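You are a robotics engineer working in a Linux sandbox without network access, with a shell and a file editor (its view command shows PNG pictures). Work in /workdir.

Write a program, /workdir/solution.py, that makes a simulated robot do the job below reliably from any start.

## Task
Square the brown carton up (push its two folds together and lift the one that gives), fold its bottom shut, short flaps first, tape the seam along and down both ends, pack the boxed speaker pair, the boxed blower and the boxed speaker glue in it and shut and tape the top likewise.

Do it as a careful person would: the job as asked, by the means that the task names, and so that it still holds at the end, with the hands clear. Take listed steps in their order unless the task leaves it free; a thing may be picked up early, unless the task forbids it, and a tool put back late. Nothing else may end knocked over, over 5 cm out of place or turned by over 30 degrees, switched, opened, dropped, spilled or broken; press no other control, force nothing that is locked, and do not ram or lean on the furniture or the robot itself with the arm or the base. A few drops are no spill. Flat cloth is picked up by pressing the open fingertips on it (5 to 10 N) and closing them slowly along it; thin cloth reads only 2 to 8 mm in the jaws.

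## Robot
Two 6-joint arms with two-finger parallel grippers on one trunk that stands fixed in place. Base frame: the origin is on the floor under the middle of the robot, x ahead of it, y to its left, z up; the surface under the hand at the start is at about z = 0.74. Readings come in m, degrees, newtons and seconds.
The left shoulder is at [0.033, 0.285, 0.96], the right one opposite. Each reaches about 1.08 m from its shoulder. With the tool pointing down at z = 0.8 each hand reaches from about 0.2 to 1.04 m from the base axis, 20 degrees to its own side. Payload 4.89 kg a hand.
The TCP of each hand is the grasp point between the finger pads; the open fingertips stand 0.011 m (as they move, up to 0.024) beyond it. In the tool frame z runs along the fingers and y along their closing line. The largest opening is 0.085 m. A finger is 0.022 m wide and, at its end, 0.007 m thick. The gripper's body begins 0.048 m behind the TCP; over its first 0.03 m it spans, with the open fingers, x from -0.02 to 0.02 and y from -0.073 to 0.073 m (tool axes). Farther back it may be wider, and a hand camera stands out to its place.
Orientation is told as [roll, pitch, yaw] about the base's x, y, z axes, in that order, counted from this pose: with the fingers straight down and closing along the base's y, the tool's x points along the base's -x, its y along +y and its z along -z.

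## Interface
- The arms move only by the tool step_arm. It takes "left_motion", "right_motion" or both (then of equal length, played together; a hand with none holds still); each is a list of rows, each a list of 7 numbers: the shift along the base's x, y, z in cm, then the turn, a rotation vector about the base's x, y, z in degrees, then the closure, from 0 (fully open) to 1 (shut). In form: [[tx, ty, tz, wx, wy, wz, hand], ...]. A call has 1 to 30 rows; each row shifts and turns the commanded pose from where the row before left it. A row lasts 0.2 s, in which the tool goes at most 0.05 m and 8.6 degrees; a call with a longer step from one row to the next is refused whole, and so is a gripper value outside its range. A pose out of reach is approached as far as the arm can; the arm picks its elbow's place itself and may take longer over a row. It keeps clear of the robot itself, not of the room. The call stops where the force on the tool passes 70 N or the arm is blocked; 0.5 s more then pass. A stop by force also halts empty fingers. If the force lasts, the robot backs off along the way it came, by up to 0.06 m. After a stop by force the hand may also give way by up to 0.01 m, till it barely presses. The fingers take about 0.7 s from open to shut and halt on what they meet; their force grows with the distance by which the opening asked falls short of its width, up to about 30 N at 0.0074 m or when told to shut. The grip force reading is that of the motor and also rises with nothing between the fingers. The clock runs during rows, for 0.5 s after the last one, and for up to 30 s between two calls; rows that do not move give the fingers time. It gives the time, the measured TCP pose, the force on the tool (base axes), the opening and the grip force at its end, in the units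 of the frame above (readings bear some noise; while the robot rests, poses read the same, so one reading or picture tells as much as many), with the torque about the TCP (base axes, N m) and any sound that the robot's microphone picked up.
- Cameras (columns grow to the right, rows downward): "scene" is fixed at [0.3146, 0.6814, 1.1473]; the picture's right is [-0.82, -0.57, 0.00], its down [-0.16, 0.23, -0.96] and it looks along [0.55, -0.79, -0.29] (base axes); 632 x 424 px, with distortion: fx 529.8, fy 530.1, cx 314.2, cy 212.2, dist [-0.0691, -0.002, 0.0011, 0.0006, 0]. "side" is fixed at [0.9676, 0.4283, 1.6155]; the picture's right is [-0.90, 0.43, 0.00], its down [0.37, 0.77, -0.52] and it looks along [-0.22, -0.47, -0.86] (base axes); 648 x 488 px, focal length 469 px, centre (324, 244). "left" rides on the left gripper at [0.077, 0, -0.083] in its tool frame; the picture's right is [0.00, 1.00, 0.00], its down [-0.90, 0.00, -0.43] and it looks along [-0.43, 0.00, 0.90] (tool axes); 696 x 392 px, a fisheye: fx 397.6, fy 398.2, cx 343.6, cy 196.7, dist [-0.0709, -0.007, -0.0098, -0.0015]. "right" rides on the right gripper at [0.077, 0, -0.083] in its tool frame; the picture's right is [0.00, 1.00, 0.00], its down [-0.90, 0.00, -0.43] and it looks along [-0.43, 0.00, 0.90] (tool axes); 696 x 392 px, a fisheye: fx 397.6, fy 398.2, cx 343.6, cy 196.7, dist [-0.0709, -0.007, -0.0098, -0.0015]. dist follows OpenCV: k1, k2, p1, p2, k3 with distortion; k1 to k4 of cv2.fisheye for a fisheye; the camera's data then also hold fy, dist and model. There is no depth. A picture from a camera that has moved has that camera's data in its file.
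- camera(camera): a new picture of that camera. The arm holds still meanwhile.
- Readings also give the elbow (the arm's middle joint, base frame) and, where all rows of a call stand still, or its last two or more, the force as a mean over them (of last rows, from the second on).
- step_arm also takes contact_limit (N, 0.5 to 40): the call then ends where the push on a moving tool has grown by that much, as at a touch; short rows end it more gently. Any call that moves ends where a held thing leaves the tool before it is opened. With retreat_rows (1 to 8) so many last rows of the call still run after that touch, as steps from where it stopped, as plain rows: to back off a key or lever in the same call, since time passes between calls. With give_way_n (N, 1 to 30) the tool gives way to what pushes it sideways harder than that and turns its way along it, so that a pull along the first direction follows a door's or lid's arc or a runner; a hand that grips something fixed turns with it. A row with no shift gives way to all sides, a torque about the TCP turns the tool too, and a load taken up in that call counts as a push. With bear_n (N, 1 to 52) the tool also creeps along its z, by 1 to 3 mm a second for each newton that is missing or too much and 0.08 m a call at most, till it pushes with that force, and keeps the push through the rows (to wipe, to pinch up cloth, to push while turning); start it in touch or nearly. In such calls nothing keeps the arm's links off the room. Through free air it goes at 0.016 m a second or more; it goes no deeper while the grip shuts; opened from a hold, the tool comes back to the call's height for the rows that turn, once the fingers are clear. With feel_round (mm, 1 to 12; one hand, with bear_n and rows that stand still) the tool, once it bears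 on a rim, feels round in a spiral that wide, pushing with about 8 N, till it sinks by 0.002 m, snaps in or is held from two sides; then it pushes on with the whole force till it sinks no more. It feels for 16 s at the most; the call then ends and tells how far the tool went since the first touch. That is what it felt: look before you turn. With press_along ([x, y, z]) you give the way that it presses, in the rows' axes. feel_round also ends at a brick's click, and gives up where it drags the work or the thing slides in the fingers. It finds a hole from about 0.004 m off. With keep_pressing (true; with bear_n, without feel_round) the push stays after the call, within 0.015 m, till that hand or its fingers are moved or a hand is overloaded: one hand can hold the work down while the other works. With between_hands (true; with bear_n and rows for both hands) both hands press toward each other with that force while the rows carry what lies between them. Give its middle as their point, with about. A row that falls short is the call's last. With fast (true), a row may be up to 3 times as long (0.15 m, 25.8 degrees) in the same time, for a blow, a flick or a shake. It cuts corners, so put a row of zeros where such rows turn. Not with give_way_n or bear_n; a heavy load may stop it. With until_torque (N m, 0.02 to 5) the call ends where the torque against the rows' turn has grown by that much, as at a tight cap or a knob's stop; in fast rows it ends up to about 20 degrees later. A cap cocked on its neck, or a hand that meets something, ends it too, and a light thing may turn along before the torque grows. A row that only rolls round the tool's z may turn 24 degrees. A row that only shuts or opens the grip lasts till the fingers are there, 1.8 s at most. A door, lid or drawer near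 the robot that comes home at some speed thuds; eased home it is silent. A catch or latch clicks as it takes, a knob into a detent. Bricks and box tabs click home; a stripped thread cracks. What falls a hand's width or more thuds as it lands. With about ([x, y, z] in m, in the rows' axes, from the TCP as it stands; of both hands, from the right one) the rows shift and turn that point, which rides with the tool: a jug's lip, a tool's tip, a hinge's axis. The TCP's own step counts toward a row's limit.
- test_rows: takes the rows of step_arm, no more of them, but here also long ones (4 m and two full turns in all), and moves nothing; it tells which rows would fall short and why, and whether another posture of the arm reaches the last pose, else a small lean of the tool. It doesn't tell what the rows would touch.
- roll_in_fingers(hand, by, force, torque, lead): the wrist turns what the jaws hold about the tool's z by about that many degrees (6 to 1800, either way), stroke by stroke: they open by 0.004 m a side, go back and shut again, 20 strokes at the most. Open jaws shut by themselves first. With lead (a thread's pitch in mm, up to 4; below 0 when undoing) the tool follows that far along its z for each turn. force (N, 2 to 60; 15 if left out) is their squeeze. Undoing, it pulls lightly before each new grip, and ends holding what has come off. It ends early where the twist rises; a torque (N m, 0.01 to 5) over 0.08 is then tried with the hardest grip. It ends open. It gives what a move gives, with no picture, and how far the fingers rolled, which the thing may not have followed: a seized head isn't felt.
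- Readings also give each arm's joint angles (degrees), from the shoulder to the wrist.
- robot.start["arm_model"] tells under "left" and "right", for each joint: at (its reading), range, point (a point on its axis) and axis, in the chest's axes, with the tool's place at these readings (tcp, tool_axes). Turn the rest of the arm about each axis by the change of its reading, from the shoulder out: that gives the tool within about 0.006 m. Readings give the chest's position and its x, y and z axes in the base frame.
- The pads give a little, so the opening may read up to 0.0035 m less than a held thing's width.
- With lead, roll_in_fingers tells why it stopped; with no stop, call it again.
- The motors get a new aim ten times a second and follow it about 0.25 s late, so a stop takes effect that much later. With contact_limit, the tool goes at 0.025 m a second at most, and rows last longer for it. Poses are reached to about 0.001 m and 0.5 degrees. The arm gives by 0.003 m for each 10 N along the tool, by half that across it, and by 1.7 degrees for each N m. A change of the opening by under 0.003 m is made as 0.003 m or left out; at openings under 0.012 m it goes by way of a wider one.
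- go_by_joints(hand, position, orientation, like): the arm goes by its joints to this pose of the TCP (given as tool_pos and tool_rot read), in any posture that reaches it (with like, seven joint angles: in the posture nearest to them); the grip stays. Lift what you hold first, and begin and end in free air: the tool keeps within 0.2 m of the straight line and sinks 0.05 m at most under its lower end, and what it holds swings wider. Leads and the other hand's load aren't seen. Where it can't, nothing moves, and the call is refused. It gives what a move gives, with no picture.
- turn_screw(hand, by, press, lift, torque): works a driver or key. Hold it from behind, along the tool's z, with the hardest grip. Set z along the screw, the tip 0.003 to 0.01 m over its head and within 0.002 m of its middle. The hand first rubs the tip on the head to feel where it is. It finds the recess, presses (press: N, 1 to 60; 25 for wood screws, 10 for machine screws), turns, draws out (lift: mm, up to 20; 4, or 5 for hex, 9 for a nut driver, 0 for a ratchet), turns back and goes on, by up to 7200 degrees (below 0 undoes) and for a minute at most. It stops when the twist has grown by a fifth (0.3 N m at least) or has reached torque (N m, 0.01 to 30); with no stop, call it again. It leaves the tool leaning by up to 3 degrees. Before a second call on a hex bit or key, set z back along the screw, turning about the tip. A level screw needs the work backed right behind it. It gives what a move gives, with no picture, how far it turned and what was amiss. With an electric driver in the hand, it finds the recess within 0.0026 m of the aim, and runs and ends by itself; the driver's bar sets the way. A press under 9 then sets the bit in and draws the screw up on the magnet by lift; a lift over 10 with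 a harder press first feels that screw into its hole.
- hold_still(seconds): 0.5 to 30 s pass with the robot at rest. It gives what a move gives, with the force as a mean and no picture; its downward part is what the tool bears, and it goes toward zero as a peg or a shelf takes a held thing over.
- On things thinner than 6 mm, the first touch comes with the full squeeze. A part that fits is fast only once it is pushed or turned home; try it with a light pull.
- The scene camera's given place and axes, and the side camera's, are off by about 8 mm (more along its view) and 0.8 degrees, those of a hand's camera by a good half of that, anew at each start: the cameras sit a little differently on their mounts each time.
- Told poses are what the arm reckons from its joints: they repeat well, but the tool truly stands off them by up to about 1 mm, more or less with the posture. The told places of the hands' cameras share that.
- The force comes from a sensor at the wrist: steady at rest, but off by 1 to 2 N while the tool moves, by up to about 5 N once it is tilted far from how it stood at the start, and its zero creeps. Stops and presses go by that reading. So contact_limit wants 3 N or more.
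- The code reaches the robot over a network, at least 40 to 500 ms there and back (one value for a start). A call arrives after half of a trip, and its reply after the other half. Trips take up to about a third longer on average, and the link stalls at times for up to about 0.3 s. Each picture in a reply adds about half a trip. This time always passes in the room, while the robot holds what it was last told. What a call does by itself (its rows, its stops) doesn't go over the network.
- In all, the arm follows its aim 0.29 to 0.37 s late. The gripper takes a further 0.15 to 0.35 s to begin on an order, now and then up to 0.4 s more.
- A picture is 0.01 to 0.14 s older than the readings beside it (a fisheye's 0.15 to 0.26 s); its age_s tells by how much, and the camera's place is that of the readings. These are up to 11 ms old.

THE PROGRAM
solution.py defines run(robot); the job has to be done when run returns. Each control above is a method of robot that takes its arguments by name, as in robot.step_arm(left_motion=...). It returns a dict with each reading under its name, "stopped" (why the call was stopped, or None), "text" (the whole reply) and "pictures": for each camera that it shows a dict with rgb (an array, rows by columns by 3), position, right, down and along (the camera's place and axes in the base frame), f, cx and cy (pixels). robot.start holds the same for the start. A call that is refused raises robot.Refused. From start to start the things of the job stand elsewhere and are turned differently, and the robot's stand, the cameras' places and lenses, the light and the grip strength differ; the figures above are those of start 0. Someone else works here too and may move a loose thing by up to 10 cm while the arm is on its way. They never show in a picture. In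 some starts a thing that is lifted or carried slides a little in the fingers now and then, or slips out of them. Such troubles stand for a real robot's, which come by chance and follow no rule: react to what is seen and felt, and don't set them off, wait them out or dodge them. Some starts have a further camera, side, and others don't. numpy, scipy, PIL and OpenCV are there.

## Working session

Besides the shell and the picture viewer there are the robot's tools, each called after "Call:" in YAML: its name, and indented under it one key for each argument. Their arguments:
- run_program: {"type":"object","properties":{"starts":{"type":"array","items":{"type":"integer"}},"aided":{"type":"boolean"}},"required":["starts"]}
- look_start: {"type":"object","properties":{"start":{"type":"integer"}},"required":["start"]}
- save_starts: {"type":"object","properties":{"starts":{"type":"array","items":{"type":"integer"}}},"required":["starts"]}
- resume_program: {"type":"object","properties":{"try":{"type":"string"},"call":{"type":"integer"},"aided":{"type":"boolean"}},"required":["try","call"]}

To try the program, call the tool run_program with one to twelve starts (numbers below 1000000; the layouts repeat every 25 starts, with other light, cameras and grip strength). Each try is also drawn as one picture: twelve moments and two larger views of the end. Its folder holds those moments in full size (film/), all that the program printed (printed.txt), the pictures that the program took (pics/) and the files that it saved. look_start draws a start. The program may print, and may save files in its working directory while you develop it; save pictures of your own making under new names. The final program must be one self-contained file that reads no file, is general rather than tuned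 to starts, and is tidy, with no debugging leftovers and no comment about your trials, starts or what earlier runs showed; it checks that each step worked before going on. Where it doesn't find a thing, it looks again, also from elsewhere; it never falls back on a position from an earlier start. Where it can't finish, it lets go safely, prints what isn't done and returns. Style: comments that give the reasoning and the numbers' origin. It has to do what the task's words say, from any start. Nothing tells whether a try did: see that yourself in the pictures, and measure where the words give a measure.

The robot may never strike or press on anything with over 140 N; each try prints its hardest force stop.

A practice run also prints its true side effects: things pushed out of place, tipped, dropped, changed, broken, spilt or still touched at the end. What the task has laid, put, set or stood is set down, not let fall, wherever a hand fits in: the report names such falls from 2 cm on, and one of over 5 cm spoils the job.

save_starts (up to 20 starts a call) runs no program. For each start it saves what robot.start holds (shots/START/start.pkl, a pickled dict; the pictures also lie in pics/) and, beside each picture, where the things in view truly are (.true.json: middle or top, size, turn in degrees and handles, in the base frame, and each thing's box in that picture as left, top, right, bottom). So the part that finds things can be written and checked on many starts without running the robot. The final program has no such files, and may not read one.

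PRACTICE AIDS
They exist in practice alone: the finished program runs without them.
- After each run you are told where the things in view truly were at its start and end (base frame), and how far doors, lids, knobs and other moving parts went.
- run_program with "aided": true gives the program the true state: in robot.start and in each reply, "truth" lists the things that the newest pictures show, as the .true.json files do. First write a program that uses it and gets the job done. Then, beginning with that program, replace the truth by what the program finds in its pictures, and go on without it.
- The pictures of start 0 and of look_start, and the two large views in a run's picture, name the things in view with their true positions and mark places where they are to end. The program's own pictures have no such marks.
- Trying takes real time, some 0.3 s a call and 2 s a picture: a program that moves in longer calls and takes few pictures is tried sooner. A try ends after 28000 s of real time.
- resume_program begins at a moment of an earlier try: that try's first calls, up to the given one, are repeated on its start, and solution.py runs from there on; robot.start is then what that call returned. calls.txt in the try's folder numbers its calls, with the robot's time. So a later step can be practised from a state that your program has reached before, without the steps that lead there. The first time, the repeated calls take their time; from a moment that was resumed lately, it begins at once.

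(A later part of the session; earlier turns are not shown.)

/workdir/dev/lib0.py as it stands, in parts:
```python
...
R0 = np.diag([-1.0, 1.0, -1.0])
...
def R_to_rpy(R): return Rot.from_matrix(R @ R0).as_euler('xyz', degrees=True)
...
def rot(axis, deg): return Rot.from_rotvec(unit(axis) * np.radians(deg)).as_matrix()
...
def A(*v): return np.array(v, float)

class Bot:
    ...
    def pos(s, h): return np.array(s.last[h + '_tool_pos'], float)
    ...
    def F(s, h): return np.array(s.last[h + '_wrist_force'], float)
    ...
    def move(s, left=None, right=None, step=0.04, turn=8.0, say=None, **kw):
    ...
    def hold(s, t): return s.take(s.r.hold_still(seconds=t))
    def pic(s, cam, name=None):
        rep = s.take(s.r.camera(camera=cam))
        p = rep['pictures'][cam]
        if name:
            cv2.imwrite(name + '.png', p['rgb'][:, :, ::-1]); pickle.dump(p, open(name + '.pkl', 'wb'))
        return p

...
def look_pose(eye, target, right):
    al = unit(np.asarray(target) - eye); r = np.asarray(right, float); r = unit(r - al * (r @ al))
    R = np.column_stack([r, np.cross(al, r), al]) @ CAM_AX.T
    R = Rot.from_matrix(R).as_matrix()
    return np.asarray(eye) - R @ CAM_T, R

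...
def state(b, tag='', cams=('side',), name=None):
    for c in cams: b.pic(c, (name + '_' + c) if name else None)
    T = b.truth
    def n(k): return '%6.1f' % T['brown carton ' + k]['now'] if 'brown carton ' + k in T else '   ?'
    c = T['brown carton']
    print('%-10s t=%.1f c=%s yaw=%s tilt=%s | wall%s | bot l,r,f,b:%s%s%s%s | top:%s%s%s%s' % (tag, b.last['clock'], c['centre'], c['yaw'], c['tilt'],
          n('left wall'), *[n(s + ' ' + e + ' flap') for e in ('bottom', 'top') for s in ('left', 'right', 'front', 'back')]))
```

Call:
run_program:
  starts: [24]
  aided: true

```text
start 24: the program ran to its end; ended at 63 s after 33 calls; force stops 0; side effects: none; picture: runs/008_start24/film.png
truly, at the start (base frame, m): brown carton middle [0.704, -0.16, 0.742], turned -90.0 degrees; boxed speaker pair middle [0.946, -0.048, 0.755], turned -102.0 degrees; brown carton inside top [0.659, -0.16, 0.818], turned -90.0 degrees; boxed blower middle [0.713, 0.082, 0.755], turned -160.0 degrees; boxed speaker glue middle [0.812, 0.091, 0.758], turned -96.0 degrees; brown carton right bottom flap middle [0.619, -0.345, 0.744], turned to -0.0 degrees (shut 90.0, open 0.0); brown carton back bottom flap middle [0.615, -0.31, 0.751], turned to 0.0 degrees (shut 90.0, open 0.0); brown carton back wall middle [0.704, -0.31, 0.751], turned to 178.0 degrees (shut 90.0, open 0.0); brown carton back top flap middle [0.793, -0.31, 0.751], turned to 0.0 degrees (shut 90.0, open 0.0); red tape gun middle [0.818, -0.589, 0.769], turned 13.0 degrees; brown carton front bottom flap middle [0.615, -0.16, 0.742], turned to 0.0 degrees (shut 90.0, open 0.0); brown carton left bottom flap middle [0.619, -0.125, 0.748], turned to 0.0 degrees (shut 90.0, open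 0.0); brown carton left wall middle [0.704, -0.125, 0.748], turned to 2.0 degrees (shut 90.0, open 0.0); brown carton front top flap middle [0.793, -0.16, 0.742], turned to 0.0 degrees (shut 90.0, open 0.0); brown carton left top flap middle [0.789, -0.125, 0.748], turned to 0.0 degrees (shut 90.0, open 0.0)
truly, at the end (base frame, m): brown carton middle [0.704, -0.416, 0.742], turned -88.0 degrees; boxed speaker pair middle [0.946, -0.048, 0.755], turned -102.0 degrees; brown carton inside top [0.659, -0.418, 0.818], turned -88.0 degrees; boxed blower middle [0.713, 0.082, 0.755], turned -160.0 degrees; boxed speaker glue middle [0.812, 0.091, 0.758], turned -96.0 degrees; brown carton back wall middle [0.704, -0.416, 0.895], turned to 90.2 degrees (shut 90.0, open 0.0); brown carton back bottom flap middle [0.615, -0.42, 0.895], turned to 0.0 degrees (shut 90.0, open 0.0); brown carton back top flap middle [0.793, -0.413, 0.895], turned to 0.0 degrees (shut 90.0, open 0.0); brown carton right wall middle [0.708, -0.528, 0.819], turned to 89.8 degrees (shut 90.0, open 0.0); brown carton right bottom flap middle [0.623, -0.531, 0.818], turned to 0.0 degrees (shut 90.0, open 0.0); brown carton right top flap middle [0.793, -0.524, 0.818], turned to 1.6 degrees (shut 90.0, open 0.0); brown carton left wall middle [0.7, -0.305, 0.819], turned to 89.8 degrees (shut 90.0, open 0.0); brown carton left bottom flap middle [0.615, -0.308, 0.819], turned to 0.0 degrees (shut 90.0, open 0.0); brown carton left top flap middle [0.785, -0.301, 0.819], turned to -0.0 degrees (shut 90.0, open 0.0); brown carton front bottom flap middle [0.615, -0.42, 0.742], turned to 0.1 degrees (shut 90.0, open 0.0); brown carton front top flap middle [0.793, -0.413, 0.742], turned to 0.1 degrees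 (shut 90.0, open 0.0)
truly, parts that move: brown carton right bottom flap turns from 90 (shut) to 0 (open) degrees: -0 at the start, -0 to -0 on the way, 0 at the end; brown carton back bottom flap turns from 90 (shut) to 0 (open) degrees: 0 at the start, 0 to 0 on the way, 0 at the end; brown carton back wall turns from 90 (shut) to 0 (open) degrees: 178 at the start, 45 to 178 on the way, 90.2 at the end; brown carton back top flap turns from 90 (shut) to 0 (open) degrees: 0 at the start, 0 to 0 on the way, 0 at the end; brown carton front bottom flap turns from 90 (shut) to 0 (open) degrees: 0 at the start, 0 to 0.1 on the way, 0.1 at the end; brown carton left bottom flap turns from 90 (shut) to 0 (open) degrees: 0 at the start, 0 to 0 on the way, 0 at the end; brown carton left wall turns from 90 (shut) to 0 (open) degrees: 2 at the start, 2 to 135.1 on the way, 89.8 at the end; brown carton front top flap turns from 90 (shut) to 0 (open) degrees: 0 at the start, 0 to 0.1 on the way, 0.1 at the end
0 c=[-0.156, 0.742] FL=[47.4  8.9] FR=[-48.2   0.1] L=[-0.0444  0.7662] R=[-0.4268  0.7709]
lift   a=4.4 c=[-0.156, 0.742] FL=[47.3  9. ] FR=[-47.3   2.1] L=[-0.0444  0.7662] R=[-0.4264  0.7756]
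lift   a=6.1 c=[-0.156, 0.742] FL=[47.1  8.3] FR=[-47.6   3. ] L=[-0.0444  0.7662] R=[-0.4261  0.7799]
lift   a=7.8 c=[-0.156, 0.742] FL=[47.4  8.6] FR=[-47.1   4.2] L=[-0.0444  0.7662] R=[-0.4257  0.7844]
relax  a=10.1 c=[-0.155, 0.747] FL=[7.5 4.9] FR=[-8.6  0.3] L=[-0.041   0.7666] R=[-0.4219  0.8093]
arc30  a=28.6 c=[-0.156, 0.742] FL=[10.9  6.9] FR=[-7.7  0.4] L=[-0.04    0.7679] R=[-0.4089  0.8362]
arc45  a=43.7 c=[-0.157, 0.742] FL=[14.   9.2] FR=[-10.7   4.8] L=[-0.0391  0.769 ] R=[-0.3866  0.8676]
arc60  a=58.0 c=[-0.158, 0.742] FL=[20.1  9.8] FR=[-15.9   7.3] L=[-0.0375  0.7691] R=[-0.3582  0.8909]
lean   a=57.9 c=[-0.154, 0.742] FL=[2.8 2.9] FR=[-7.4  7. ] L=[-0.0294  0.7711] R=[-0.3553  0.8901]
arc70  a=68.5 c=[-0.154, 0.742] FL=[6.9 3.4] FR=[-6.5  8.7] L=[-0.0275  0.7712] R=[-0.3314  0.9004]
arc80  a=79.2 c=[-0.155, 0.742] FL=[12.   3.5] FR=[-6.7 13.6] L=[-0.0259  0.7714] R=[-0.3058  0.9084]
arc90  a=91.6 c=[-0.16, 0.742] FL=[9.9 2.8] FR=[-3.2 18.5] L=[-0.0266  0.7708] R=[-0.2785  0.9117]
arc100 a=125.4 c=[-0.215, 0.756] FL=[8.3 0. ] FR=[-8.6  0.4] L=[-0.0273  0.7694] R=[-0.2544  0.8999]
arc110 a=132.7 c=[-0.223, 0.754] FL=[ 3.  -0.3] FR=[-2.1  2.8] L=[-0.0294  0.7697] R=[-0.226   0.8945]
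arc        t=30.8 c=[0.704, -0.223, 0.754] yaw=-90.0 tilt=6 | wall 132.7 | bot l,r,f,b:   0.0   0.0   0.0   0.0 | top:  -0.0   0.0   0.1   0.0
back100 a=119.8 c=[-0.234, 0.742] FL=[0.2 0.7] FR=[1.2 3.7] L=[-0.0299  0.7705] R=[-0.2516  0.9013]
back90 a=117.8 c=[-0.256, 0.742] FL=[0.1 0.7] FR=[0.9 3.3] L=[-0.0299  0.7704] R=[-0.2779  0.9039]
back80 a=118.1 c=[-0.282, 0.742] FL=[-0.2  0.9] FR=[1.7 4. ] L=[-0.0299  0.7704] R=[-0.3026  0.9036]
back70 a=122.5 c=[-0.318, 0.742] FL=[0.2 0.8] FR=[1.4 3.3] L=[-0.0299  0.7704] R=[-0.3291  0.8978]
back60 a=128.7 c=[-0.355, 0.742] FL=[0.  0.9] FR=[1.3 2.8] L=[-0.0298  0.7704] R=[-0.3523  0.8883]
back50 a=135.0 c=[-0.388, 0.742] FL=[0.1 0.8] FR=[3.5 9.3] L=[-0.0297  0.7705] R=[-0.3731  0.8773]
back40 a=135.1 c=[-0.402, 0.742] FL=[-0.1  0.9] FR=[13.8 44.4] L=[-0.0296  0.7711] R=[-0.3873  0.8768]
released   t=41.9 c=[0.704, -0.416, 0.742] yaw=-88.0 tilt=0 | wall  89.8 | bot l,r,f,b:   0.0   0.0   0.1   0.0 | top:  -0.0   1.6   0.1   0.0
later  a=89.8 c=[-0.416, 0.742] FL=[0.3 1. ] FR=[ 0.  -0.2] L=[0.0097 0.8302] R=[-0.4514  0.936 ]
```

```bash
cd /workdir/runs; head -22 $(ls -d * | tail -1)/printed.txt
```

```text
down   a=2.0 c=[-0.159, 0.743] FL=[4.4 3.7] FR=[-4.   6.1] L=[-0.04    0.7663] R=[-0.4313  0.7677]
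push   a=2.0 c=[-0.158, 0.742] FL=[8.1 3.6] FR=[-11.4   6.8] L=[-0.0426  0.7663] R=[-0.4295  0.7682]
push   a=2.0 c=[-0.158, 0.742] FL=[17.2  3.9] FR=[-21.3   6.8] L=[-0.0427  0.7659] R=[-0.4288  0.7687]
push   a=2.0 c=[-0.157, 0.742] FL=[29.7  5.4] FR=[-31.3   6. ] L=[-0.0431  0.7657] R=[-0.4278  0.7689]
push   a=2.0 c=[-0.157, 0.742] FL=[36.5  7.3] FR=[-41.1   7.2] L=[-0.0442  0.7663] R=[-0.4275  0.769 ]
push   a=2.0 c=[-0.157, 0.742] FL=[43.3  6.8] FR=[-47.2   6.9] L=[-0.0443  0.7664] R=[-0.4273  0.7692]
push   a=2.0 c=[-0.156, 0.742] FL=[47.1  8.8] FR=[-49.7   6.2] L=[-0.0445  0.7663] R=[-0.4271  0.7693]
preload 0.035975000000000035
lift   a=2.0 c=[-0.156, 0.742] FL=[47.4  8.9] FR=[-48.2   0.1] L=[-0.0444  0.7662] R=[-0.4268  0.7709]
lift   a=4.4 c=[-0.156, 0.742] FL=[47.3  9. ] FR=[-47.3   2.1] L=[-0.0444  0.7662] R=[-0.4264  0.7756]
lift   a=6.1 c=[-0.156, 0.742] FL=[47.1  8.3] FR=[-47.6   3. ] L=[-0.0444  0.7662] R=[-0.4261  0.7799]
lift   a=7.8 c=[-0.156, 0.742] FL=[47.4  8.6] FR=[-47.1   4.2] L=[-0.0444  0.7662] R=[-0.4257  0.7844]
relax  a=10.1 c=[-0.155, 0.747] FL=[7.5 4.9] FR=[-8.6  0.3] L=[-0.041   0.7666] R=[-0.4219  0.8093]
arc30  a=28.6 c=[-0.156, 0.742] FL=[10.9  6.9] FR=[-7.7  0.4] L=[-0.04    0.7679] R=[-0.4089  0.8362]
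arc45  a=43.7 c=[-0.157, 0.742] FL=[14.   9.2] FR=[-10.7   4.8] L=[-0.0391  0.769 ] R=[-0.3866  0.8676]
arc60  a=58.0 c=[-0.158, 0.742] FL=[20.1  9.8] FR=[-15.9   7.3] L=[-0.0375  0.7691] R=[-0.3582  0.8909]
lean   a=57.9 c=[-0.154, 0.742] FL=[2.8 2.9] FR=[-7.4  7. ] L=[-0.0294  0.7711] R=[-0.3553  0.8901]
arc70  a=68.5 c=[-0.154, 0.742] FL=[6.9 3.4] FR=[-6.5  8.7] L=[-0.0275  0.7712] R=[-0.3314  0.9004]
arc80  a=79.2 c=[-0.155, 0.742] FL=[12.   3.5] FR=[-6.7 13.6] L=[-0.0259  0.7714] R=[-0.3058  0.9084]
arc90  a=91.6 c=[-0.16, 0.742] FL=[9.9 2.8] FR=[-3.2 18.5] L=[-0.0266  0.7708] R=[-0.2785  0.9117]
arc100 a=125.4 c=[-0.215, 0.756] FL=[8.3 0. ] FR=[-8.6  0.4] L=[-0.0273  0.7694] R=[-0.2544  0.8999]
arc110 a=132.7 c=[-0.223, 0.754] FL=[ 3.  -0.3] FR=[-2.1  2.8] L=[-0.0294  0.7697] R=[-0.226   0.8945]
```

```bash
cd /workdir/dev; cat > cam.py <<'EOF'

class Cam:
    def __init__(s, p):
        s.rgb = p['rgb']; s.o = np.array(p['position'], float)
        s.M = Rot.from_matrix(np.column_stack([p['right'], p['down'], p['along']])).as_matrix()
        s.f = np.array([p['f'], p.get('fy', p['f'])]); s.c = np.array([p['cx'], p['cy']])
        s.model = p.get('model'); s.d = np.array(p.get('dist', [0] * 5), float)
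        s.K = np.array([[s.f[0], 0, s.c[0]], [0, s.f[1], s.c[1]], [0, 0, 1]])
    def px(s, P):
        P = np.asarray(P, float); Q = (P - s.o) @ s.M
        if s.model == 'fisheye':
            r = np.hypot(Q[..., 0], Q[..., 1]) + 1e-12; t = np.arctan2(r, Q[..., 2]); t2 = np.minimum(t * t, 1.6)
            k = t * (1 + t2 * (s.d[0] + t2 * (s.d[1] + t2 * (s.d[2] + t2 * s.d[3])))) / r
            return Q[..., :2] * k[..., None] * s.f + s.c
        zz = np.maximum(Q[..., 2], 1e-3); x = Q[..., 0] / zz; y = Q[..., 1] / zz; r2 = np.minimum(x * x + y * y, 1.5)
        k = 1 + r2 * (s.d[0] + r2 * (s.d[1] + r2 * s.d[4]))
        return np.stack([x * k + 2 * s.d[2] * x * y + s.d[3] * (r2 + 2 * x * x), y * k + s.d[2] * (r2 + 2 * y * y) + 2 * s.d[3] * x * y], -1) * s.f + s.c
    def ray(s, uv):
        uv = np.asarray(uv, float); sh = uv.shape[:-1]; uv = uv.reshape(-1, 1, 2)
        n = cv2.fisheye.undistortPoints(uv, s.K, s.d[:4]) if s.model == 'fisheye' else cv2.undistortPoints(uv, s.K, s.d)
        d = np.c_[n.reshape(-1, 2), np.ones(len(n))] @ s.M.T
        return (d / np.linalg.norm(d, axis=1)[:, None]).reshape(sh + (3,))
    def on_plane(s, uv, p0, n):
        d = s.ray(uv); return s.o + d * (((np.asarray(p0) - s.o) @ n) / (d @ n))[..., None]
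    def plan(s, o, u, v, w, h, res):
        """The picture laid onto the plane o + i*res*u + j*res*v."""
        i, j = np.meshgrid(np.arange(w), np.arange(h))
        q = s.px(o + res * (i[..., None] * u + j[..., None] * v)).astype(np.float32)
        return cv2.remap(s.rgb, q[..., 0], q[..., 1], cv2.INTER_CUBIC)
EOF
cat lib0.py kin.py cam.py > l.py
cat > e4.py <<'EOF'
def run(robot):
    b = Bot(robot)
    T = A(0.66, -0.12, 0.95)
    p, R = look_pose(T + A(0, 0.30, 0.07), T + A(0, 0, 0.07), -X)
    print(p, R_to_rpy(R))
    b.move(left=[(p + A(0, 0.05, 0), R)], right=[(T, R0)], say='pose')
    b.move(left=[(p, R)], say='pose')
    for g in (0, 1):
        b.move(right=[(T, R0, g, 6)]); b.pic('left', 'x%d' % g)
        b.move(right=[(T, rot(Z, 90) @ R0, g)], say='t'); b.pic('left', 'y%d' % g)
        b.move(right=[(T, R0)])
EOF
cat lib0.py kin.py cam.py e4.py > ../solution.py
```

```text
(no output)
```

Call:
run_program:
  starts: [24]

```text
start 24: the program ran to its end; ended at 23 s after 12 calls; force stops 0; side effects: none; picture: runs/009_start24/film.png
truly, at the start (base frame, m): brown carton middle [0.704, -0.16, 0.742], turned -90.0 degrees; boxed speaker pair middle [0.946, -0.048, 0.755], turned -102.0 degrees; brown carton inside top [0.659, -0.16, 0.818], turned -90.0 degrees; boxed blower middle [0.713, 0.082, 0.755], turned -160.0 degrees; boxed speaker glue middle [0.812, 0.091, 0.758], turned -96.0 degrees; brown carton right bottom flap middle [0.619, -0.345, 0.744], turned to -0.0 degrees (shut 90.0, open 0.0); brown carton back bottom flap middle [0.615, -0.31, 0.751], turned to 0.0 degrees (shut 90.0, open 0.0); brown carton back wall middle [0.704, -0.31, 0.751], turned to 178.0 degrees (shut 90.0, open 0.0); brown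 carton back top flap middle [0.793, -0.31, 0.751], turned to 0.0 degrees (shut 90.0, open 0.0); red tape gun middle [0.818, -0.589, 0.769], turned 13.0 degrees; brown carton front bottom flap middle [0.615, -0.16, 0.742], turned to 0.0 degrees (shut 90.0, open 0.0); brown carton left bottom flap middle [0.619, -0.125, 0.748], turned to 0.0 degrees (shut 90.0, open 0.0); brown carton left wall middle [0.704, -0.125, 0.748], turned to 2.0 degrees (shut 90.0, open 0.0); brown carton front top flap middle [0.793, -0.16, 0.742], turned to 0.0 degrees (shut 90.0, open 0.0); brown carton left top flap middle [0.789, -0.125, 0.748], turned to 0.0 degrees (shut 90.0, open 0.0)
truly, at the end (base frame, m): brown carton middle [0.704, -0.16, 0.742], turned -90.0 degrees; boxed speaker pair middle [0.946, -0.048, 0.755], turned -102.0 degrees; brown carton inside top [0.659, -0.16, 0.818], turned -90.0 degrees; boxed blower middle [0.713, 0.082, 0.755], turned -160.0 degrees; boxed speaker glue middle [0.812, 0.091, 0.758], turned -96.0 degrees; brown carton left bottom flap middle [0.619, -0.125, 0.748], turned to 0.0 degrees (shut 90.0, open 0.0); brown carton left wall middle [0.704, -0.125, 0.748], turned to 2.0 degrees (shut 90.0, open 0.0); brown carton front bottom flap middle [0.615, -0.16, 0.742], turned to 0.0 degrees (shut 90.0, open 0.0); brown carton left top flap middle [0.789, -0.125, 0.748], turned to 0.0 degrees (shut 90.0, open 0.0); brown carton front top flap middle [0.793, -0.16, 0.742], turned to 0.0 degrees (shut 90.0, open 0.0); brown carton back bottom flap middle [0.615, -0.31, 0.751], turned to 0.0 degrees (shut 90.0, open 0.0); brown carton back wall middle [0.704, -0.31, 0.751], turned to 178.0 degrees (shut 90.0, open 0.0); brown carton back top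 flap middle [0.793, -0.31, 0.751], turned to 0.0 degrees (shut 90.0, open 0.0); brown carton right bottom flap middle [0.619, -0.345, 0.744], turned to -0.0 degrees (shut 90.0, open 0.0)
truly, parts that move: brown carton right bottom flap turns from 90 (shut) to 0 (open) degrees: -0 at the start, -0 to -0 on the way, -0 at the end; brown carton back bottom flap turns from 90 (shut) to 0 (open) degrees: 0 at the start, 0 to 0 on the way, 0 at the end; brown carton back wall turns from 90 (shut) to 0 (open) degrees: 178 at the start, 178 to 178 on the way, 178 at the end; brown carton back top flap turns from 90 (shut) to 0 (open) degrees: 0 at the start, 0 to 0 on the way, 0 at the end; brown carton front bottom flap turns from 90 (shut) to 0 (open) degrees: 0 at the start, 0 to 0 on the way, 0 at the end; brown carton left bottom flap turns from 90 (shut) to 0 (open) degrees: 0 at the start, 0 to 0 on the way, 0 at the end; brown carton left wall turns from 90 (shut) to 0 (open) degrees: 2 at the start, 2 to 2 on the way, 2 at the end; brown carton front top flap turns from 90 (shut) to 0 (open) degrees: 0 at the start, 0 to 0 on the way, 0 at the end
[0.66       0.07195173 0.98618327] [180.          64.52655542 -90.        ]
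pose t=4.1 stopped:  left p=[0.6601, 0.122, 0.9864] r=[-179.7, 65.1, -89.6] F=[1.2, 2.4, 2.2] w=0.0851 g=0 | right p=[0.6594, -0.1201, 0.95] r=[0.1, 0.0, -0.1] F=[-0.1, -0.1, 0.7] w=0.0851 g=0
pose t=5.2 stopped:  left p=[0.6604, 0.0723, 0.9861] r=[-179.7, 64.8, -89.7] F=[1.9, 2.6, 1.7] w=0.0851 g=0
t t=10.5 stopped:  right p=[0.6594, -0.12, 0.95] r=[0.1, -0.1, 90.2] F=[0.2, -0.4, 0.2] w=0.0851 g=0
t t=19.9 stopped:  right p=[0.6595, -0.1199, 0.9501] r=[-0.2, 0.0, 90.1] F=[-0.1, -0.8, 0.1] w=0.0000 g=22
```

```bash
cd /workdir/runs; d=$(ls -d * | tail -1); cat $d/printed.txt; cd ../dev; python3 - $d <<'EOF'
from l import *
import sys
d='../runs/'+sys.argv[1]
T=A(0.66,-0.12,0.95); res=0.0005; ims=[]
for n in ['x0','y0','x1','y1']:
    c=Cam(pickle.load(open(f'{d}/{n}.pkl','rb')))
    im=c.plan(T+A(0.12,0,0.22),-X,-Z,480,520,res)
    im=(255*(im/255.)**0.55).astype(np.uint8)[:,:,::-1].copy()
    for k in range(-12,13,2):
        cv2.line(im,(240+k*20,0),(240+k*20,520),(0,255,0) if k else (0,0,255),1); cv2.putText(im,str(k),(240+k*20,515),0,0.35,(255,0,0),1)
    for k in range(-2,23,2):
        cv2.line(im,(0,440-k*20),(480,440-k*20),(0,255,0) if k else (0,0,255),1); cv2.putText(im,str(k),(2,440-k*20),0,0.35,(255,0,0),1)
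    ims.append(im)
cv2.imwrite('../tmp/a.png',np.hstack(ims))
EOF
```

```text
[0.66       0.07195173 0.98618327] [180.          64.52655542 -90.        ]
pose t=4.1 stopped:  left p=[0.6601, 0.122, 0.9864] r=[-179.7, 65.1, -89.6] F=[1.2, 2.4, 2.2] w=0.0851 g=0 | right p=[0.6594, -0.1201, 0.95] r=[0.1, 0.0, -0.1] F=[-0.1, -0.1, 0.7] w=0.0851 g=0
pose t=5.2 stopped:  left p=[0.6604, 0.0723, 0.9861] r=[-179.7, 64.8, -89.7] F=[1.9, 2.6, 1.7] w=0.0851 g=0
t t=10.5 stopped:  right p=[0.6594, -0.12, 0.95] r=[0.1, -0.1, 90.2] F=[0.2, -0.4, 0.2] w=0.0851 g=0
t t=19.9 stopped:  right p=[0.6595, -0.1199, 0.9501] r=[-0.2, 0.0, 90.1] F=[-0.1, -0.8, 0.1] w=0.0000 g=22
```

View /workdir/tmp/a.png

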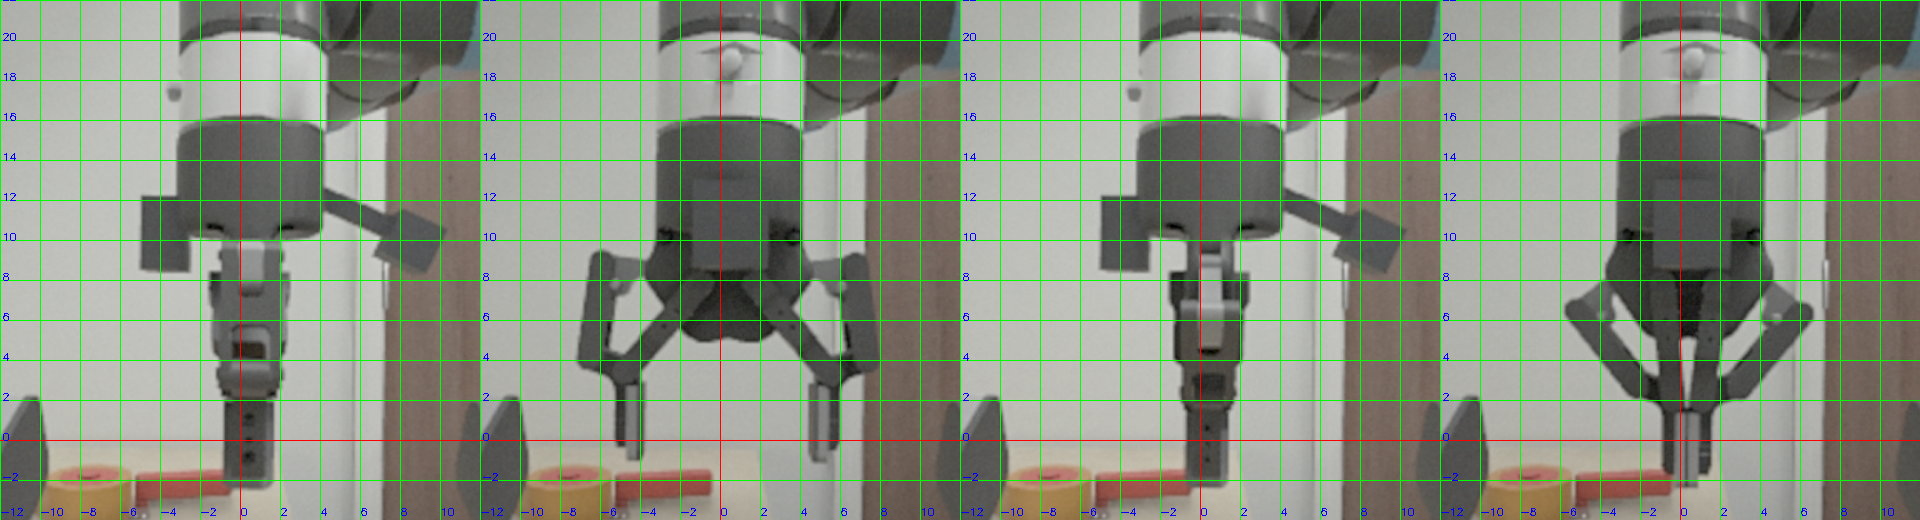

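```bash
cd /workdir/dev; cat > e3.py <<'EOF'
def square(b, amaxs=(60, 80, 92, 100)):
    def ang(): return b.truth['brown carton left wall']['now']
    def st(tag):
        c = b.truth['brown carton']
        print('%-6s a=%.1f c=%s FL=%s FR=%s L=%s R=%s' % (tag, ang(), c['centre'][1:], b.F('left')[1:], b.F('right')[1:], b.pos('left')[1:], b.pos('right')[1:]))
    c = b.truth['brown carton']['centre']; cx = c[0]; yl = c[1] + 0.11; yr = yl - 0.37
    RL = RL0 = rot(Z, -90) @ R0; RR = rot(Z, 90) @ R0
    tL = tR = A(-0.011, 0, 0.0245)
    h = 0.741
    b.move(left=[(A(cx, yl + 0.006, 0.80) - RL @ tL, RL, 1.0), (A(cx, yl + 0.006, h + .003) - RL @ tL,), (A(cx, yl + 0.005, h) - RL @ tL, None, None, 3)],
           right=[(A(cx, yr - 0.006, 0.80) - RR @ tR, RR, 1.0), (A(cx, yr - 0.006, h + .003) - RR @ tR,), (A(cx, yr - 0.005, h) - RR @ tR, None, None, 3)])
    st('down')
    for i in range(14):
        f = (b.F('left')[1] - b.F('right')[1]) / 2
        if f > 37: break
        d = min(0.004, (40 - f) / 5000)
        b.move(left=[(b.P('left') - d * Y,)], right=[(b.P('right') + d * Y,)], step=0.002); st('push')
    for i in range(4):
        b.move(right=[(b.P('right') + 0.005 * Z,)], step=0.002); st('lift')
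    if ang() < 4: return
    def arc(a):
        r = 0.138 if a > 50 else 0.147
        a = np.radians(a)
        if a < 0.88: return A(cx, yl - 0.22 - 0.15 * np.cos(a) - 0.003 * np.sin(a) + 0.002, 0.738 + 0.15 * np.sin(a)) - RR @ tR
        return A(cx, yl - 0.22 - r * np.cos(a) - 0.003 * np.sin(a), 0.743 + r * np.sin(a) - 0.003 * np.cos(a)) - RR @ tR
    b.move(left=[(A(cx, yl - 0.002, h) - RL @ tL, None, None, 4)], right=[(arc(18), None, None, 4)]); st('relax')
    for a in (30, 45):
        b.move(right=[(arc(a - 7),), (arc(a),)], step=0.01); st('arc%d' % a)
    RL = rot(X, -45) @ RL0; RR = rot(X, 45) @ RR
    b.move(left=[(A(cx, yl - 0.001, 0.758) - RL @ tL, RL)], right=[(arc(48), RR)], step=0.01, turn=4); st('lean')
    a0 = 48
    for amax in amaxs:
        b.move(right=[(arc(a),) for a in np.linspace(a0, amax, 8)], step=0.01); st('arc%d' % amax)
        a0 = amax - 40
        b.move(right=[(arc(a),) for a in np.linspace(amax, amax - 10, 3)], step=0.01); st('back10')
        b.move(right=[(arc(a),) for a in np.linspace(amax - 10, a0, 6)], step=0.01); st('back40')
        b.hold(3); st('wait')
    b.move(right=[(b.P('right') + A(0, -0.06, 0.08),)], left=[(b.P('left') + A(0, 0.04, 0.06),)], step=0.02)
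    state(b, 'released', ('side',), 's3')
def run(robot):
    b = Bot(robot)
    b.move(left=[(A(0.7, -0.04, 0.85), rot(Z, -90) @ R0, 1.0)], right=[(A(0.7, -0.43, 0.85), rot(Z, 90) @ R0, 1.0)])
    square(b)
EOF
cat lib0.py kin.py e3.py > ../solution.py
```

```text
(no output)
```

Call:
run_program:
  starts: [24]
  aided: true

```text
start 24: the program ran to its end; ended at 75 s after 34 calls; force stops 0; side effects: none; picture: runs/010_start24/film.png
truly, at the start (base frame, m): brown carton middle [0.704, -0.16, 0.742], turned -90.0 degrees; boxed speaker pair middle [0.946, -0.048, 0.755], turned -102.0 degrees; brown carton inside top [0.659, -0.16, 0.818], turned -90.0 degrees; boxed blower middle [0.713, 0.082, 0.755], turned -160.0 degrees; boxed speaker glue middle [0.812, 0.091, 0.758], turned -96.0 degrees; brown carton right bottom flap middle [0.619, -0.345, 0.744], turned to -0.0 degrees (shut 90.0, open 0.0); brown carton back bottom flap middle [0.615, -0.31, 0.751], turned to 0.0 degrees (shut 90.0, open 0.0); brown carton back wall middle [0.704, -0.31, 0.751], turned to 178.0 degrees (shut 90.0, open 0.0); brown carton back top flap middle [0.793, -0.31, 0.751], turned to 0.0 degrees (shut 90.0, open 0.0); red tape gun middle [0.818, -0.589, 0.769], turned 13.0 degrees; brown carton front bottom flap middle [0.615, -0.16, 0.742], turned to 0.0 degrees (shut 90.0, open 0.0); brown carton left bottom flap middle [0.619, -0.125, 0.748], turned to 0.0 degrees (shut 90.0, open 0.0); brown carton left wall middle [0.704, -0.125, 0.748], turned to 2.0 degrees (shut 90.0, open 0.0); brown carton front top flap middle [0.793, -0.16, 0.742], turned to 0.0 degrees (shut 90.0, open 0.0); brown carton left top flap middle [0.789, -0.125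, 0.748], turned to 0.0 degrees (shut 90.0, open 0.0)
truly, at the end (base frame, m): brown carton middle [0.704, -0.146, 0.742], turned -90.0 degrees; boxed speaker pair middle [0.946, -0.048, 0.755], turned -102.0 degrees; brown carton inside top [0.66, -0.146, 0.819], turned -90.0 degrees; boxed blower middle [0.713, 0.084, 0.755], turned -160.0 degrees; boxed speaker glue middle [0.812, 0.091, 0.758], turned -96.0 degrees; brown carton left wall middle [0.704, -0.109, 0.763], turned to 13.2 degrees (shut 90.0, open 0.0); brown carton left top flap middle [0.789, -0.109, 0.763], turned to 0.0 degrees (shut 90.0, open 0.0); brown carton left bottom flap middle [0.619, -0.109, 0.763], turned to 0.0 degrees (shut 90.0, open 0.0); brown carton front top flap middle [0.793, -0.146, 0.742], turned to 0.0 degrees (shut 90.0, open 0.0); brown carton front bottom flap middle [0.615, -0.146, 0.742], turned to -0.0 degrees (shut 90.0, open 0.0); brown carton right wall middle [0.705, -0.33, 0.759], turned to 13.2 degrees (shut 90.0, open 0.0); brown carton back wall middle [0.704, -0.292, 0.78], turned to 166.8 degrees (shut 90.0, open 0.0); brown carton right bottom flap middle [0.62, -0.33, 0.759], turned to -0.0 degrees (shut 90.0, open 0.0); brown carton right top flap middle [0.789, -0.33, 0.759], turned to -0.0 degrees (shut 90.0, open 0.0); brown carton back bottom flap middle [0.616, -0.292, 0.78], turned to 0.0 degrees (shut 90.0, open 0.0); brown carton back top flap middle [0.793, -0.292, 0.78], turned to 0.0 degrees (shut 90.0, open 0.0)
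truly, parts that move: brown carton right bottom flap turns from 90 (shut) to 0 (open) degrees: -0 at the start, -0 to -0 on the way, -0 at the end; brown carton back bottom flap turns from 90 (shut) to 0 (open) degrees: 0 at the start, 0 to 0 on the way, 0 at the end; brown carton back wall turns from 90 (shut) to 0 (open) degrees: 178 at the start, 133.7 to 178 on the way, 166.8 at the end; brown carton back top flap turns from 90 (shut) to 0 (open) degrees: 0 at the start, 0 to 0 on the way, 0 at the end; brown carton front bottom flap turns from 90 (shut) to 0 (open) degrees: 0 at the start, 0 to 0 on the way, -0 at the end; brown carton left bottom flap turns from 90 (shut) to 0 (open) degrees: 0 at the start, 0 to 0 on the way, 0 at the end; brown carton left wall turns from 90 (shut) to 0 (open) degrees: 2 at the start, 2 to 46.3 on the way, 13.2 at the end; brown carton front top flap turns from 90 (shut) to 0 (open) degrees: 0 at the start, 0 to 0 on the way, 0 at the end
L=[37.1  3.2] FR=[-37.1   0.4] L=[-0.0397  0.7658] R=[-0.43    0.7716]
lift   a=6.4 c=[-0.16, 0.742] FL=[36.8  3.6] FR=[-35.7   1.2] L=[-0.0398  0.7658] R=[-0.4297  0.7772]
lift   a=8.8 c=[-0.16, 0.742] FL=[35.6  2.7] FR=[-33.9   2.8] L=[-0.0402  0.7658] R=[-0.4293  0.7834]
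lift   a=10.6 c=[-0.161, 0.742] FL=[35.5  2.9] FR=[-33.4   3.3] L=[-0.0402  0.7657] R=[-0.4286  0.7882]
relax  a=14.7 c=[-0.16, 0.745] FL=[5.8 0.7] FR=[-6.6 -0.4] L=[-0.0387  0.7656] R=[-0.4259  0.8092]
arc30  a=28.3 c=[-0.16, 0.744] FL=[6.5 0.5] FR=[-6.2  0.3] L=[-0.0383  0.7654] R=[-0.4135  0.8383]
arc45  a=46.3 c=[-0.162, 0.742] FL=[3.9 0.1] FR=[-5.1  0.8] L=[-0.0392  0.7651] R=[-0.3893  0.8693]
lean   a=27.4 c=[-0.159, 0.772] FL=[-1.   4.2] FR=[-0.2  0.9] L=[-0.0248  0.77  ] R=[-0.3966  0.8595]
arc60  a=32.9 c=[-0.157, 0.778] FL=[1.9 4.8] FR=[-1.4  0.3] L=[-0.0236  0.7696] R=[-0.3677  0.8706]
back10 a=26.8 c=[-0.145, 0.759] FL=[1.1 5.3] FR=[0.2 0.3] L=[-0.024  0.77 ] R=[-0.3934  0.8628]
back40 a=13.2 c=[-0.146, 0.742] FL=[0.5 5.5] FR=[-0.1  1.2] L=[-0.0241  0.7699] R=[-0.4367  0.7989]
wait   a=13.2 c=[-0.146, 0.742] FL=[0.8 5.4] FR=[-0.3  1.2] L=[-0.0241  0.7699] R=[-0.4366  0.7991]
arc80  a=13.2 c=[-0.146, 0.742] FL=[0.4 5.4] FR=[0.  0.1] L=[-0.024   0.7698] R=[-0.3232  0.8886]
back10 a=13.2 c=[-0.146, 0.742] FL=[1.  5.4] FR=[1.2 1. ] L=[-0.024   0.7698] R=[-0.3467  0.8817]
back40 a=13.2 c=[-0.146, 0.742] FL=[0.6 5.7] FR=[0.  0.7] L=[-0.0241  0.7698] R=[-0.4108  0.8445]
wait   a=13.2 c=[-0.146, 0.742] FL=[0.6 5.5] FR=[0.  0.7] L=[-0.0241  0.7698] R=[-0.4107  0.8445]
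arc92  a=13.2 c=[-0.146, 0.742] FL=[-0.1  5.4] FR=[-0.3  0.2] L=[-0.0241  0.7699] R=[-0.294   0.8904]
back10 a=13.2 c=[-0.146, 0.742] FL=[0.7 5.2] FR=[0.5 0.8] L=[-0.0241  0.7698] R=[-0.3181  0.889 ]
back40 a=13.2 c=[-0.146, 0.742] FL=[1.  5.3] FR=[0.4 1.2] L=[-0.0241  0.7698] R=[-0.3832  0.8593]
wait   a=13.2 c=[-0.146, 0.742] FL=[0.6 5.2] FR=[0.2 1.1] L=[-0.0241  0.7698] R=[-0.3831  0.8593]
arc100 a=13.2 c=[-0.146, 0.742] FL=[-0.2  5.3] FR=[-0.1  0.9] L=[-0.0241  0.7699] R=[-0.2751  0.8889]
back10 a=13.2 c=[-0.146, 0.742] FL=[0.9 5.1] FR=[0.3 0.7] L=[-0.0241  0.7698] R=[-0.299   0.8903]
back40 a=13.2 c=[-0.146, 0.742] FL=[1.1 5.2] FR=[0.5 1.5] L=[-0.0241  0.7698] R=[-0.3679  0.8705]
wait   a=13.2 c=[-0.146, 0.742] FL=[0.9 5. ] FR=[0.5 1.4] L=[-0.0241  0.7698] R=[-0.3675  0.8709]
released   t=74.4 c=[0.704, -0.146, 0.742] yaw=-90.0 tilt=0 | wall  13.2 | bot l,r,f,b:   0.0  -0.0  -0.0   0.0 | top:   0.0   ?   0.0   0.0
```

```bash
cd /workdir/runs; head -22 $(ls -d * | tail -1)/printed.txt
```

```text
down   a=2.0 c=[-0.16, 0.742] FL=[-0.1  0.4] FR=[-0.5  0.7] L=[-0.0335  0.7652] R=[-0.437   0.7655]
push   a=2.0 c=[-0.16, 0.742] FL=[0. 0.] FR=[-0.8  0.3] L=[-0.0383  0.7652] R=[-0.4324  0.7654]
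push   a=2.0 c=[-0.16, 0.742] FL=[6. 1.] FR=[-7.1 -0.1] L=[-0.039   0.7654] R=[-0.4309  0.7656]
push   a=2.0 c=[-0.16, 0.742] FL=[16.9  2.4] FR=[-18.   -0.4] L=[-0.0393  0.7655] R=[-0.4306  0.7658]
push   a=2.1 c=[-0.16, 0.742] FL=[27.9  2.1] FR=[-28.    0.2] L=[-0.0392  0.7657] R=[-0.4302  0.7659]
push   a=2.2 c=[-0.16, 0.742] FL=[33.6  3.6] FR=[-34.    0.5] L=[-0.0397  0.7658] R=[-0.4302  0.7661]
push   a=2.3 c=[-0.16, 0.742] FL=[36.8  3.2] FR=[-37.6   0.7] L=[-0.0397  0.7658] R=[-0.4301  0.7664]
lift   a=4.3 c=[-0.16, 0.742] FL=[37.1  3.2] FR=[-37.1   0.4] L=[-0.0397  0.7658] R=[-0.43    0.7716]
lift   a=6.4 c=[-0.16, 0.742] FL=[36.8  3.6] FR=[-35.7   1.2] L=[-0.0398  0.7658] R=[-0.4297  0.7772]
lift   a=8.8 c=[-0.16, 0.742] FL=[35.6  2.7] FR=[-33.9   2.8] L=[-0.0402  0.7658] R=[-0.4293  0.7834]
lift   a=10.6 c=[-0.161, 0.742] FL=[35.5  2.9] FR=[-33.4   3.3] L=[-0.0402  0.7657] R=[-0.4286  0.7882]
relax  a=14.7 c=[-0.16, 0.745] FL=[5.8 0.7] FR=[-6.6 -0.4] L=[-0.0387  0.7656] R=[-0.4259  0.8092]
arc30  a=28.3 c=[-0.16, 0.744] FL=[6.5 0.5] FR=[-6.2  0.3] L=[-0.0383  0.7654] R=[-0.4135  0.8383]
arc45  a=46.3 c=[-0.162, 0.742] FL=[3.9 0.1] FR=[-5.1  0.8] L=[-0.0392  0.7651] R=[-0.3893  0.8693]
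lean   a=27.4 c=[-0.159, 0.772] FL=[-1.   4.2] FR=[-0.2  0.9] L=[-0.0248  0.77  ] R=[-0.3966  0.8595]
arc60  a=32.9 c=[-0.157, 0.778] FL=[1.9 4.8] FR=[-1.4  0.3] L=[-0.0236  0.7696] R=[-0.3677  0.8706]
back10 a=26.8 c=[-0.145, 0.759] FL=[1.1 5.3] FR=[0.2 0.3] L=[-0.024  0.77 ] R=[-0.3934  0.8628]
back40 a=13.2 c=[-0.146, 0.742] FL=[0.5 5.5] FR=[-0.1  1.2] L=[-0.0241  0.7699] R=[-0.4367  0.7989]
wait   a=13.2 c=[-0.146, 0.742] FL=[0.8 5.4] FR=[-0.3  1.2] L=[-0.0241  0.7699] R=[-0.4366  0.7991]
arc80  a=13.2 c=[-0.146, 0.742] FL=[0.4 5.4] FR=[0.  0.1] L=[-0.024   0.7698] R=[-0.3232  0.8886]
back10 a=13.2 c=[-0.146, 0.742] FL=[1.  5.4] FR=[1.2 1. ] L=[-0.024   0.7698] R=[-0.3467  0.8817]
back40 a=13.2 c=[-0.146, 0.742] FL=[0.6 5.7] FR=[0.  0.7] L=[-0.0241  0.7698] R=[-0.4108  0.8445]
```

```bash
cd /workdir/dev; python3 - <<'EOF'
s=open('e3.py').read()
i=s.index("    def arc(a):"); j=s.index("    b.move(right=[(b.P('right') + A(0, -0.06")
s=s[:i]+'''    def arc(a):
        d = 0.005 + 0.012 * min(1, a / 60)
        a = np.radians(a)
        return A(cx, yl - 0.22 - 0.15 * np.cos(a) - 0.003 * np.sin(a) + 0.002, 0.743 + 0.15 * np.sin(a) - 0.003 * np.cos(a) - 0.006) - RR @ tR
    b.move(left=[(A(cx, yl - 0.002, h) - RL @ tL, None, None, 4)], right=[(arc(18), None, None, 4)]); st('relax')
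    b.move(right=[(arc(a),) for a in (25, 32, 39, 46, 53, 60)], step=0.01); st('arc60')
    RL = rot(X, -35) @ RL0
    b.move(left=[(A(cx, yl - 0.005, 0.754) - RL @ tL, RL)], step=0.01, turn=4); st('lean')
    a0 = 60
    for amax in amaxs:
        b.move(right=[(arc(a),) for a in np.linspace(a0, amax, 8)], step=0.01); st('arc%d' % amax)
        b.hold(1); st('hold')
        b.move(right=[(arc(a),) for a in np.linspace(amax, amax - 10, 3)], step=0.01); st('back10')
        a0 = amax - 20
        b.move(right=[(arc(a),) for a in np.linspace(amax - 10, a0, 3)], step=0.01); st('back20')
'''+'''    b.move(right=[(arc(a),) for a in np.linspace(a0, 40, 8)], step=0.01); st('back')
'''+s[j:]
s=s.replace("amaxs=(60, 80, 92, 100)","amaxs=(80, 92, 100)")
open('e3.py','w').write(s)
EOF
cat lib0.py kin.py e3.py > ../solution.py
```

```text
(no output)
```

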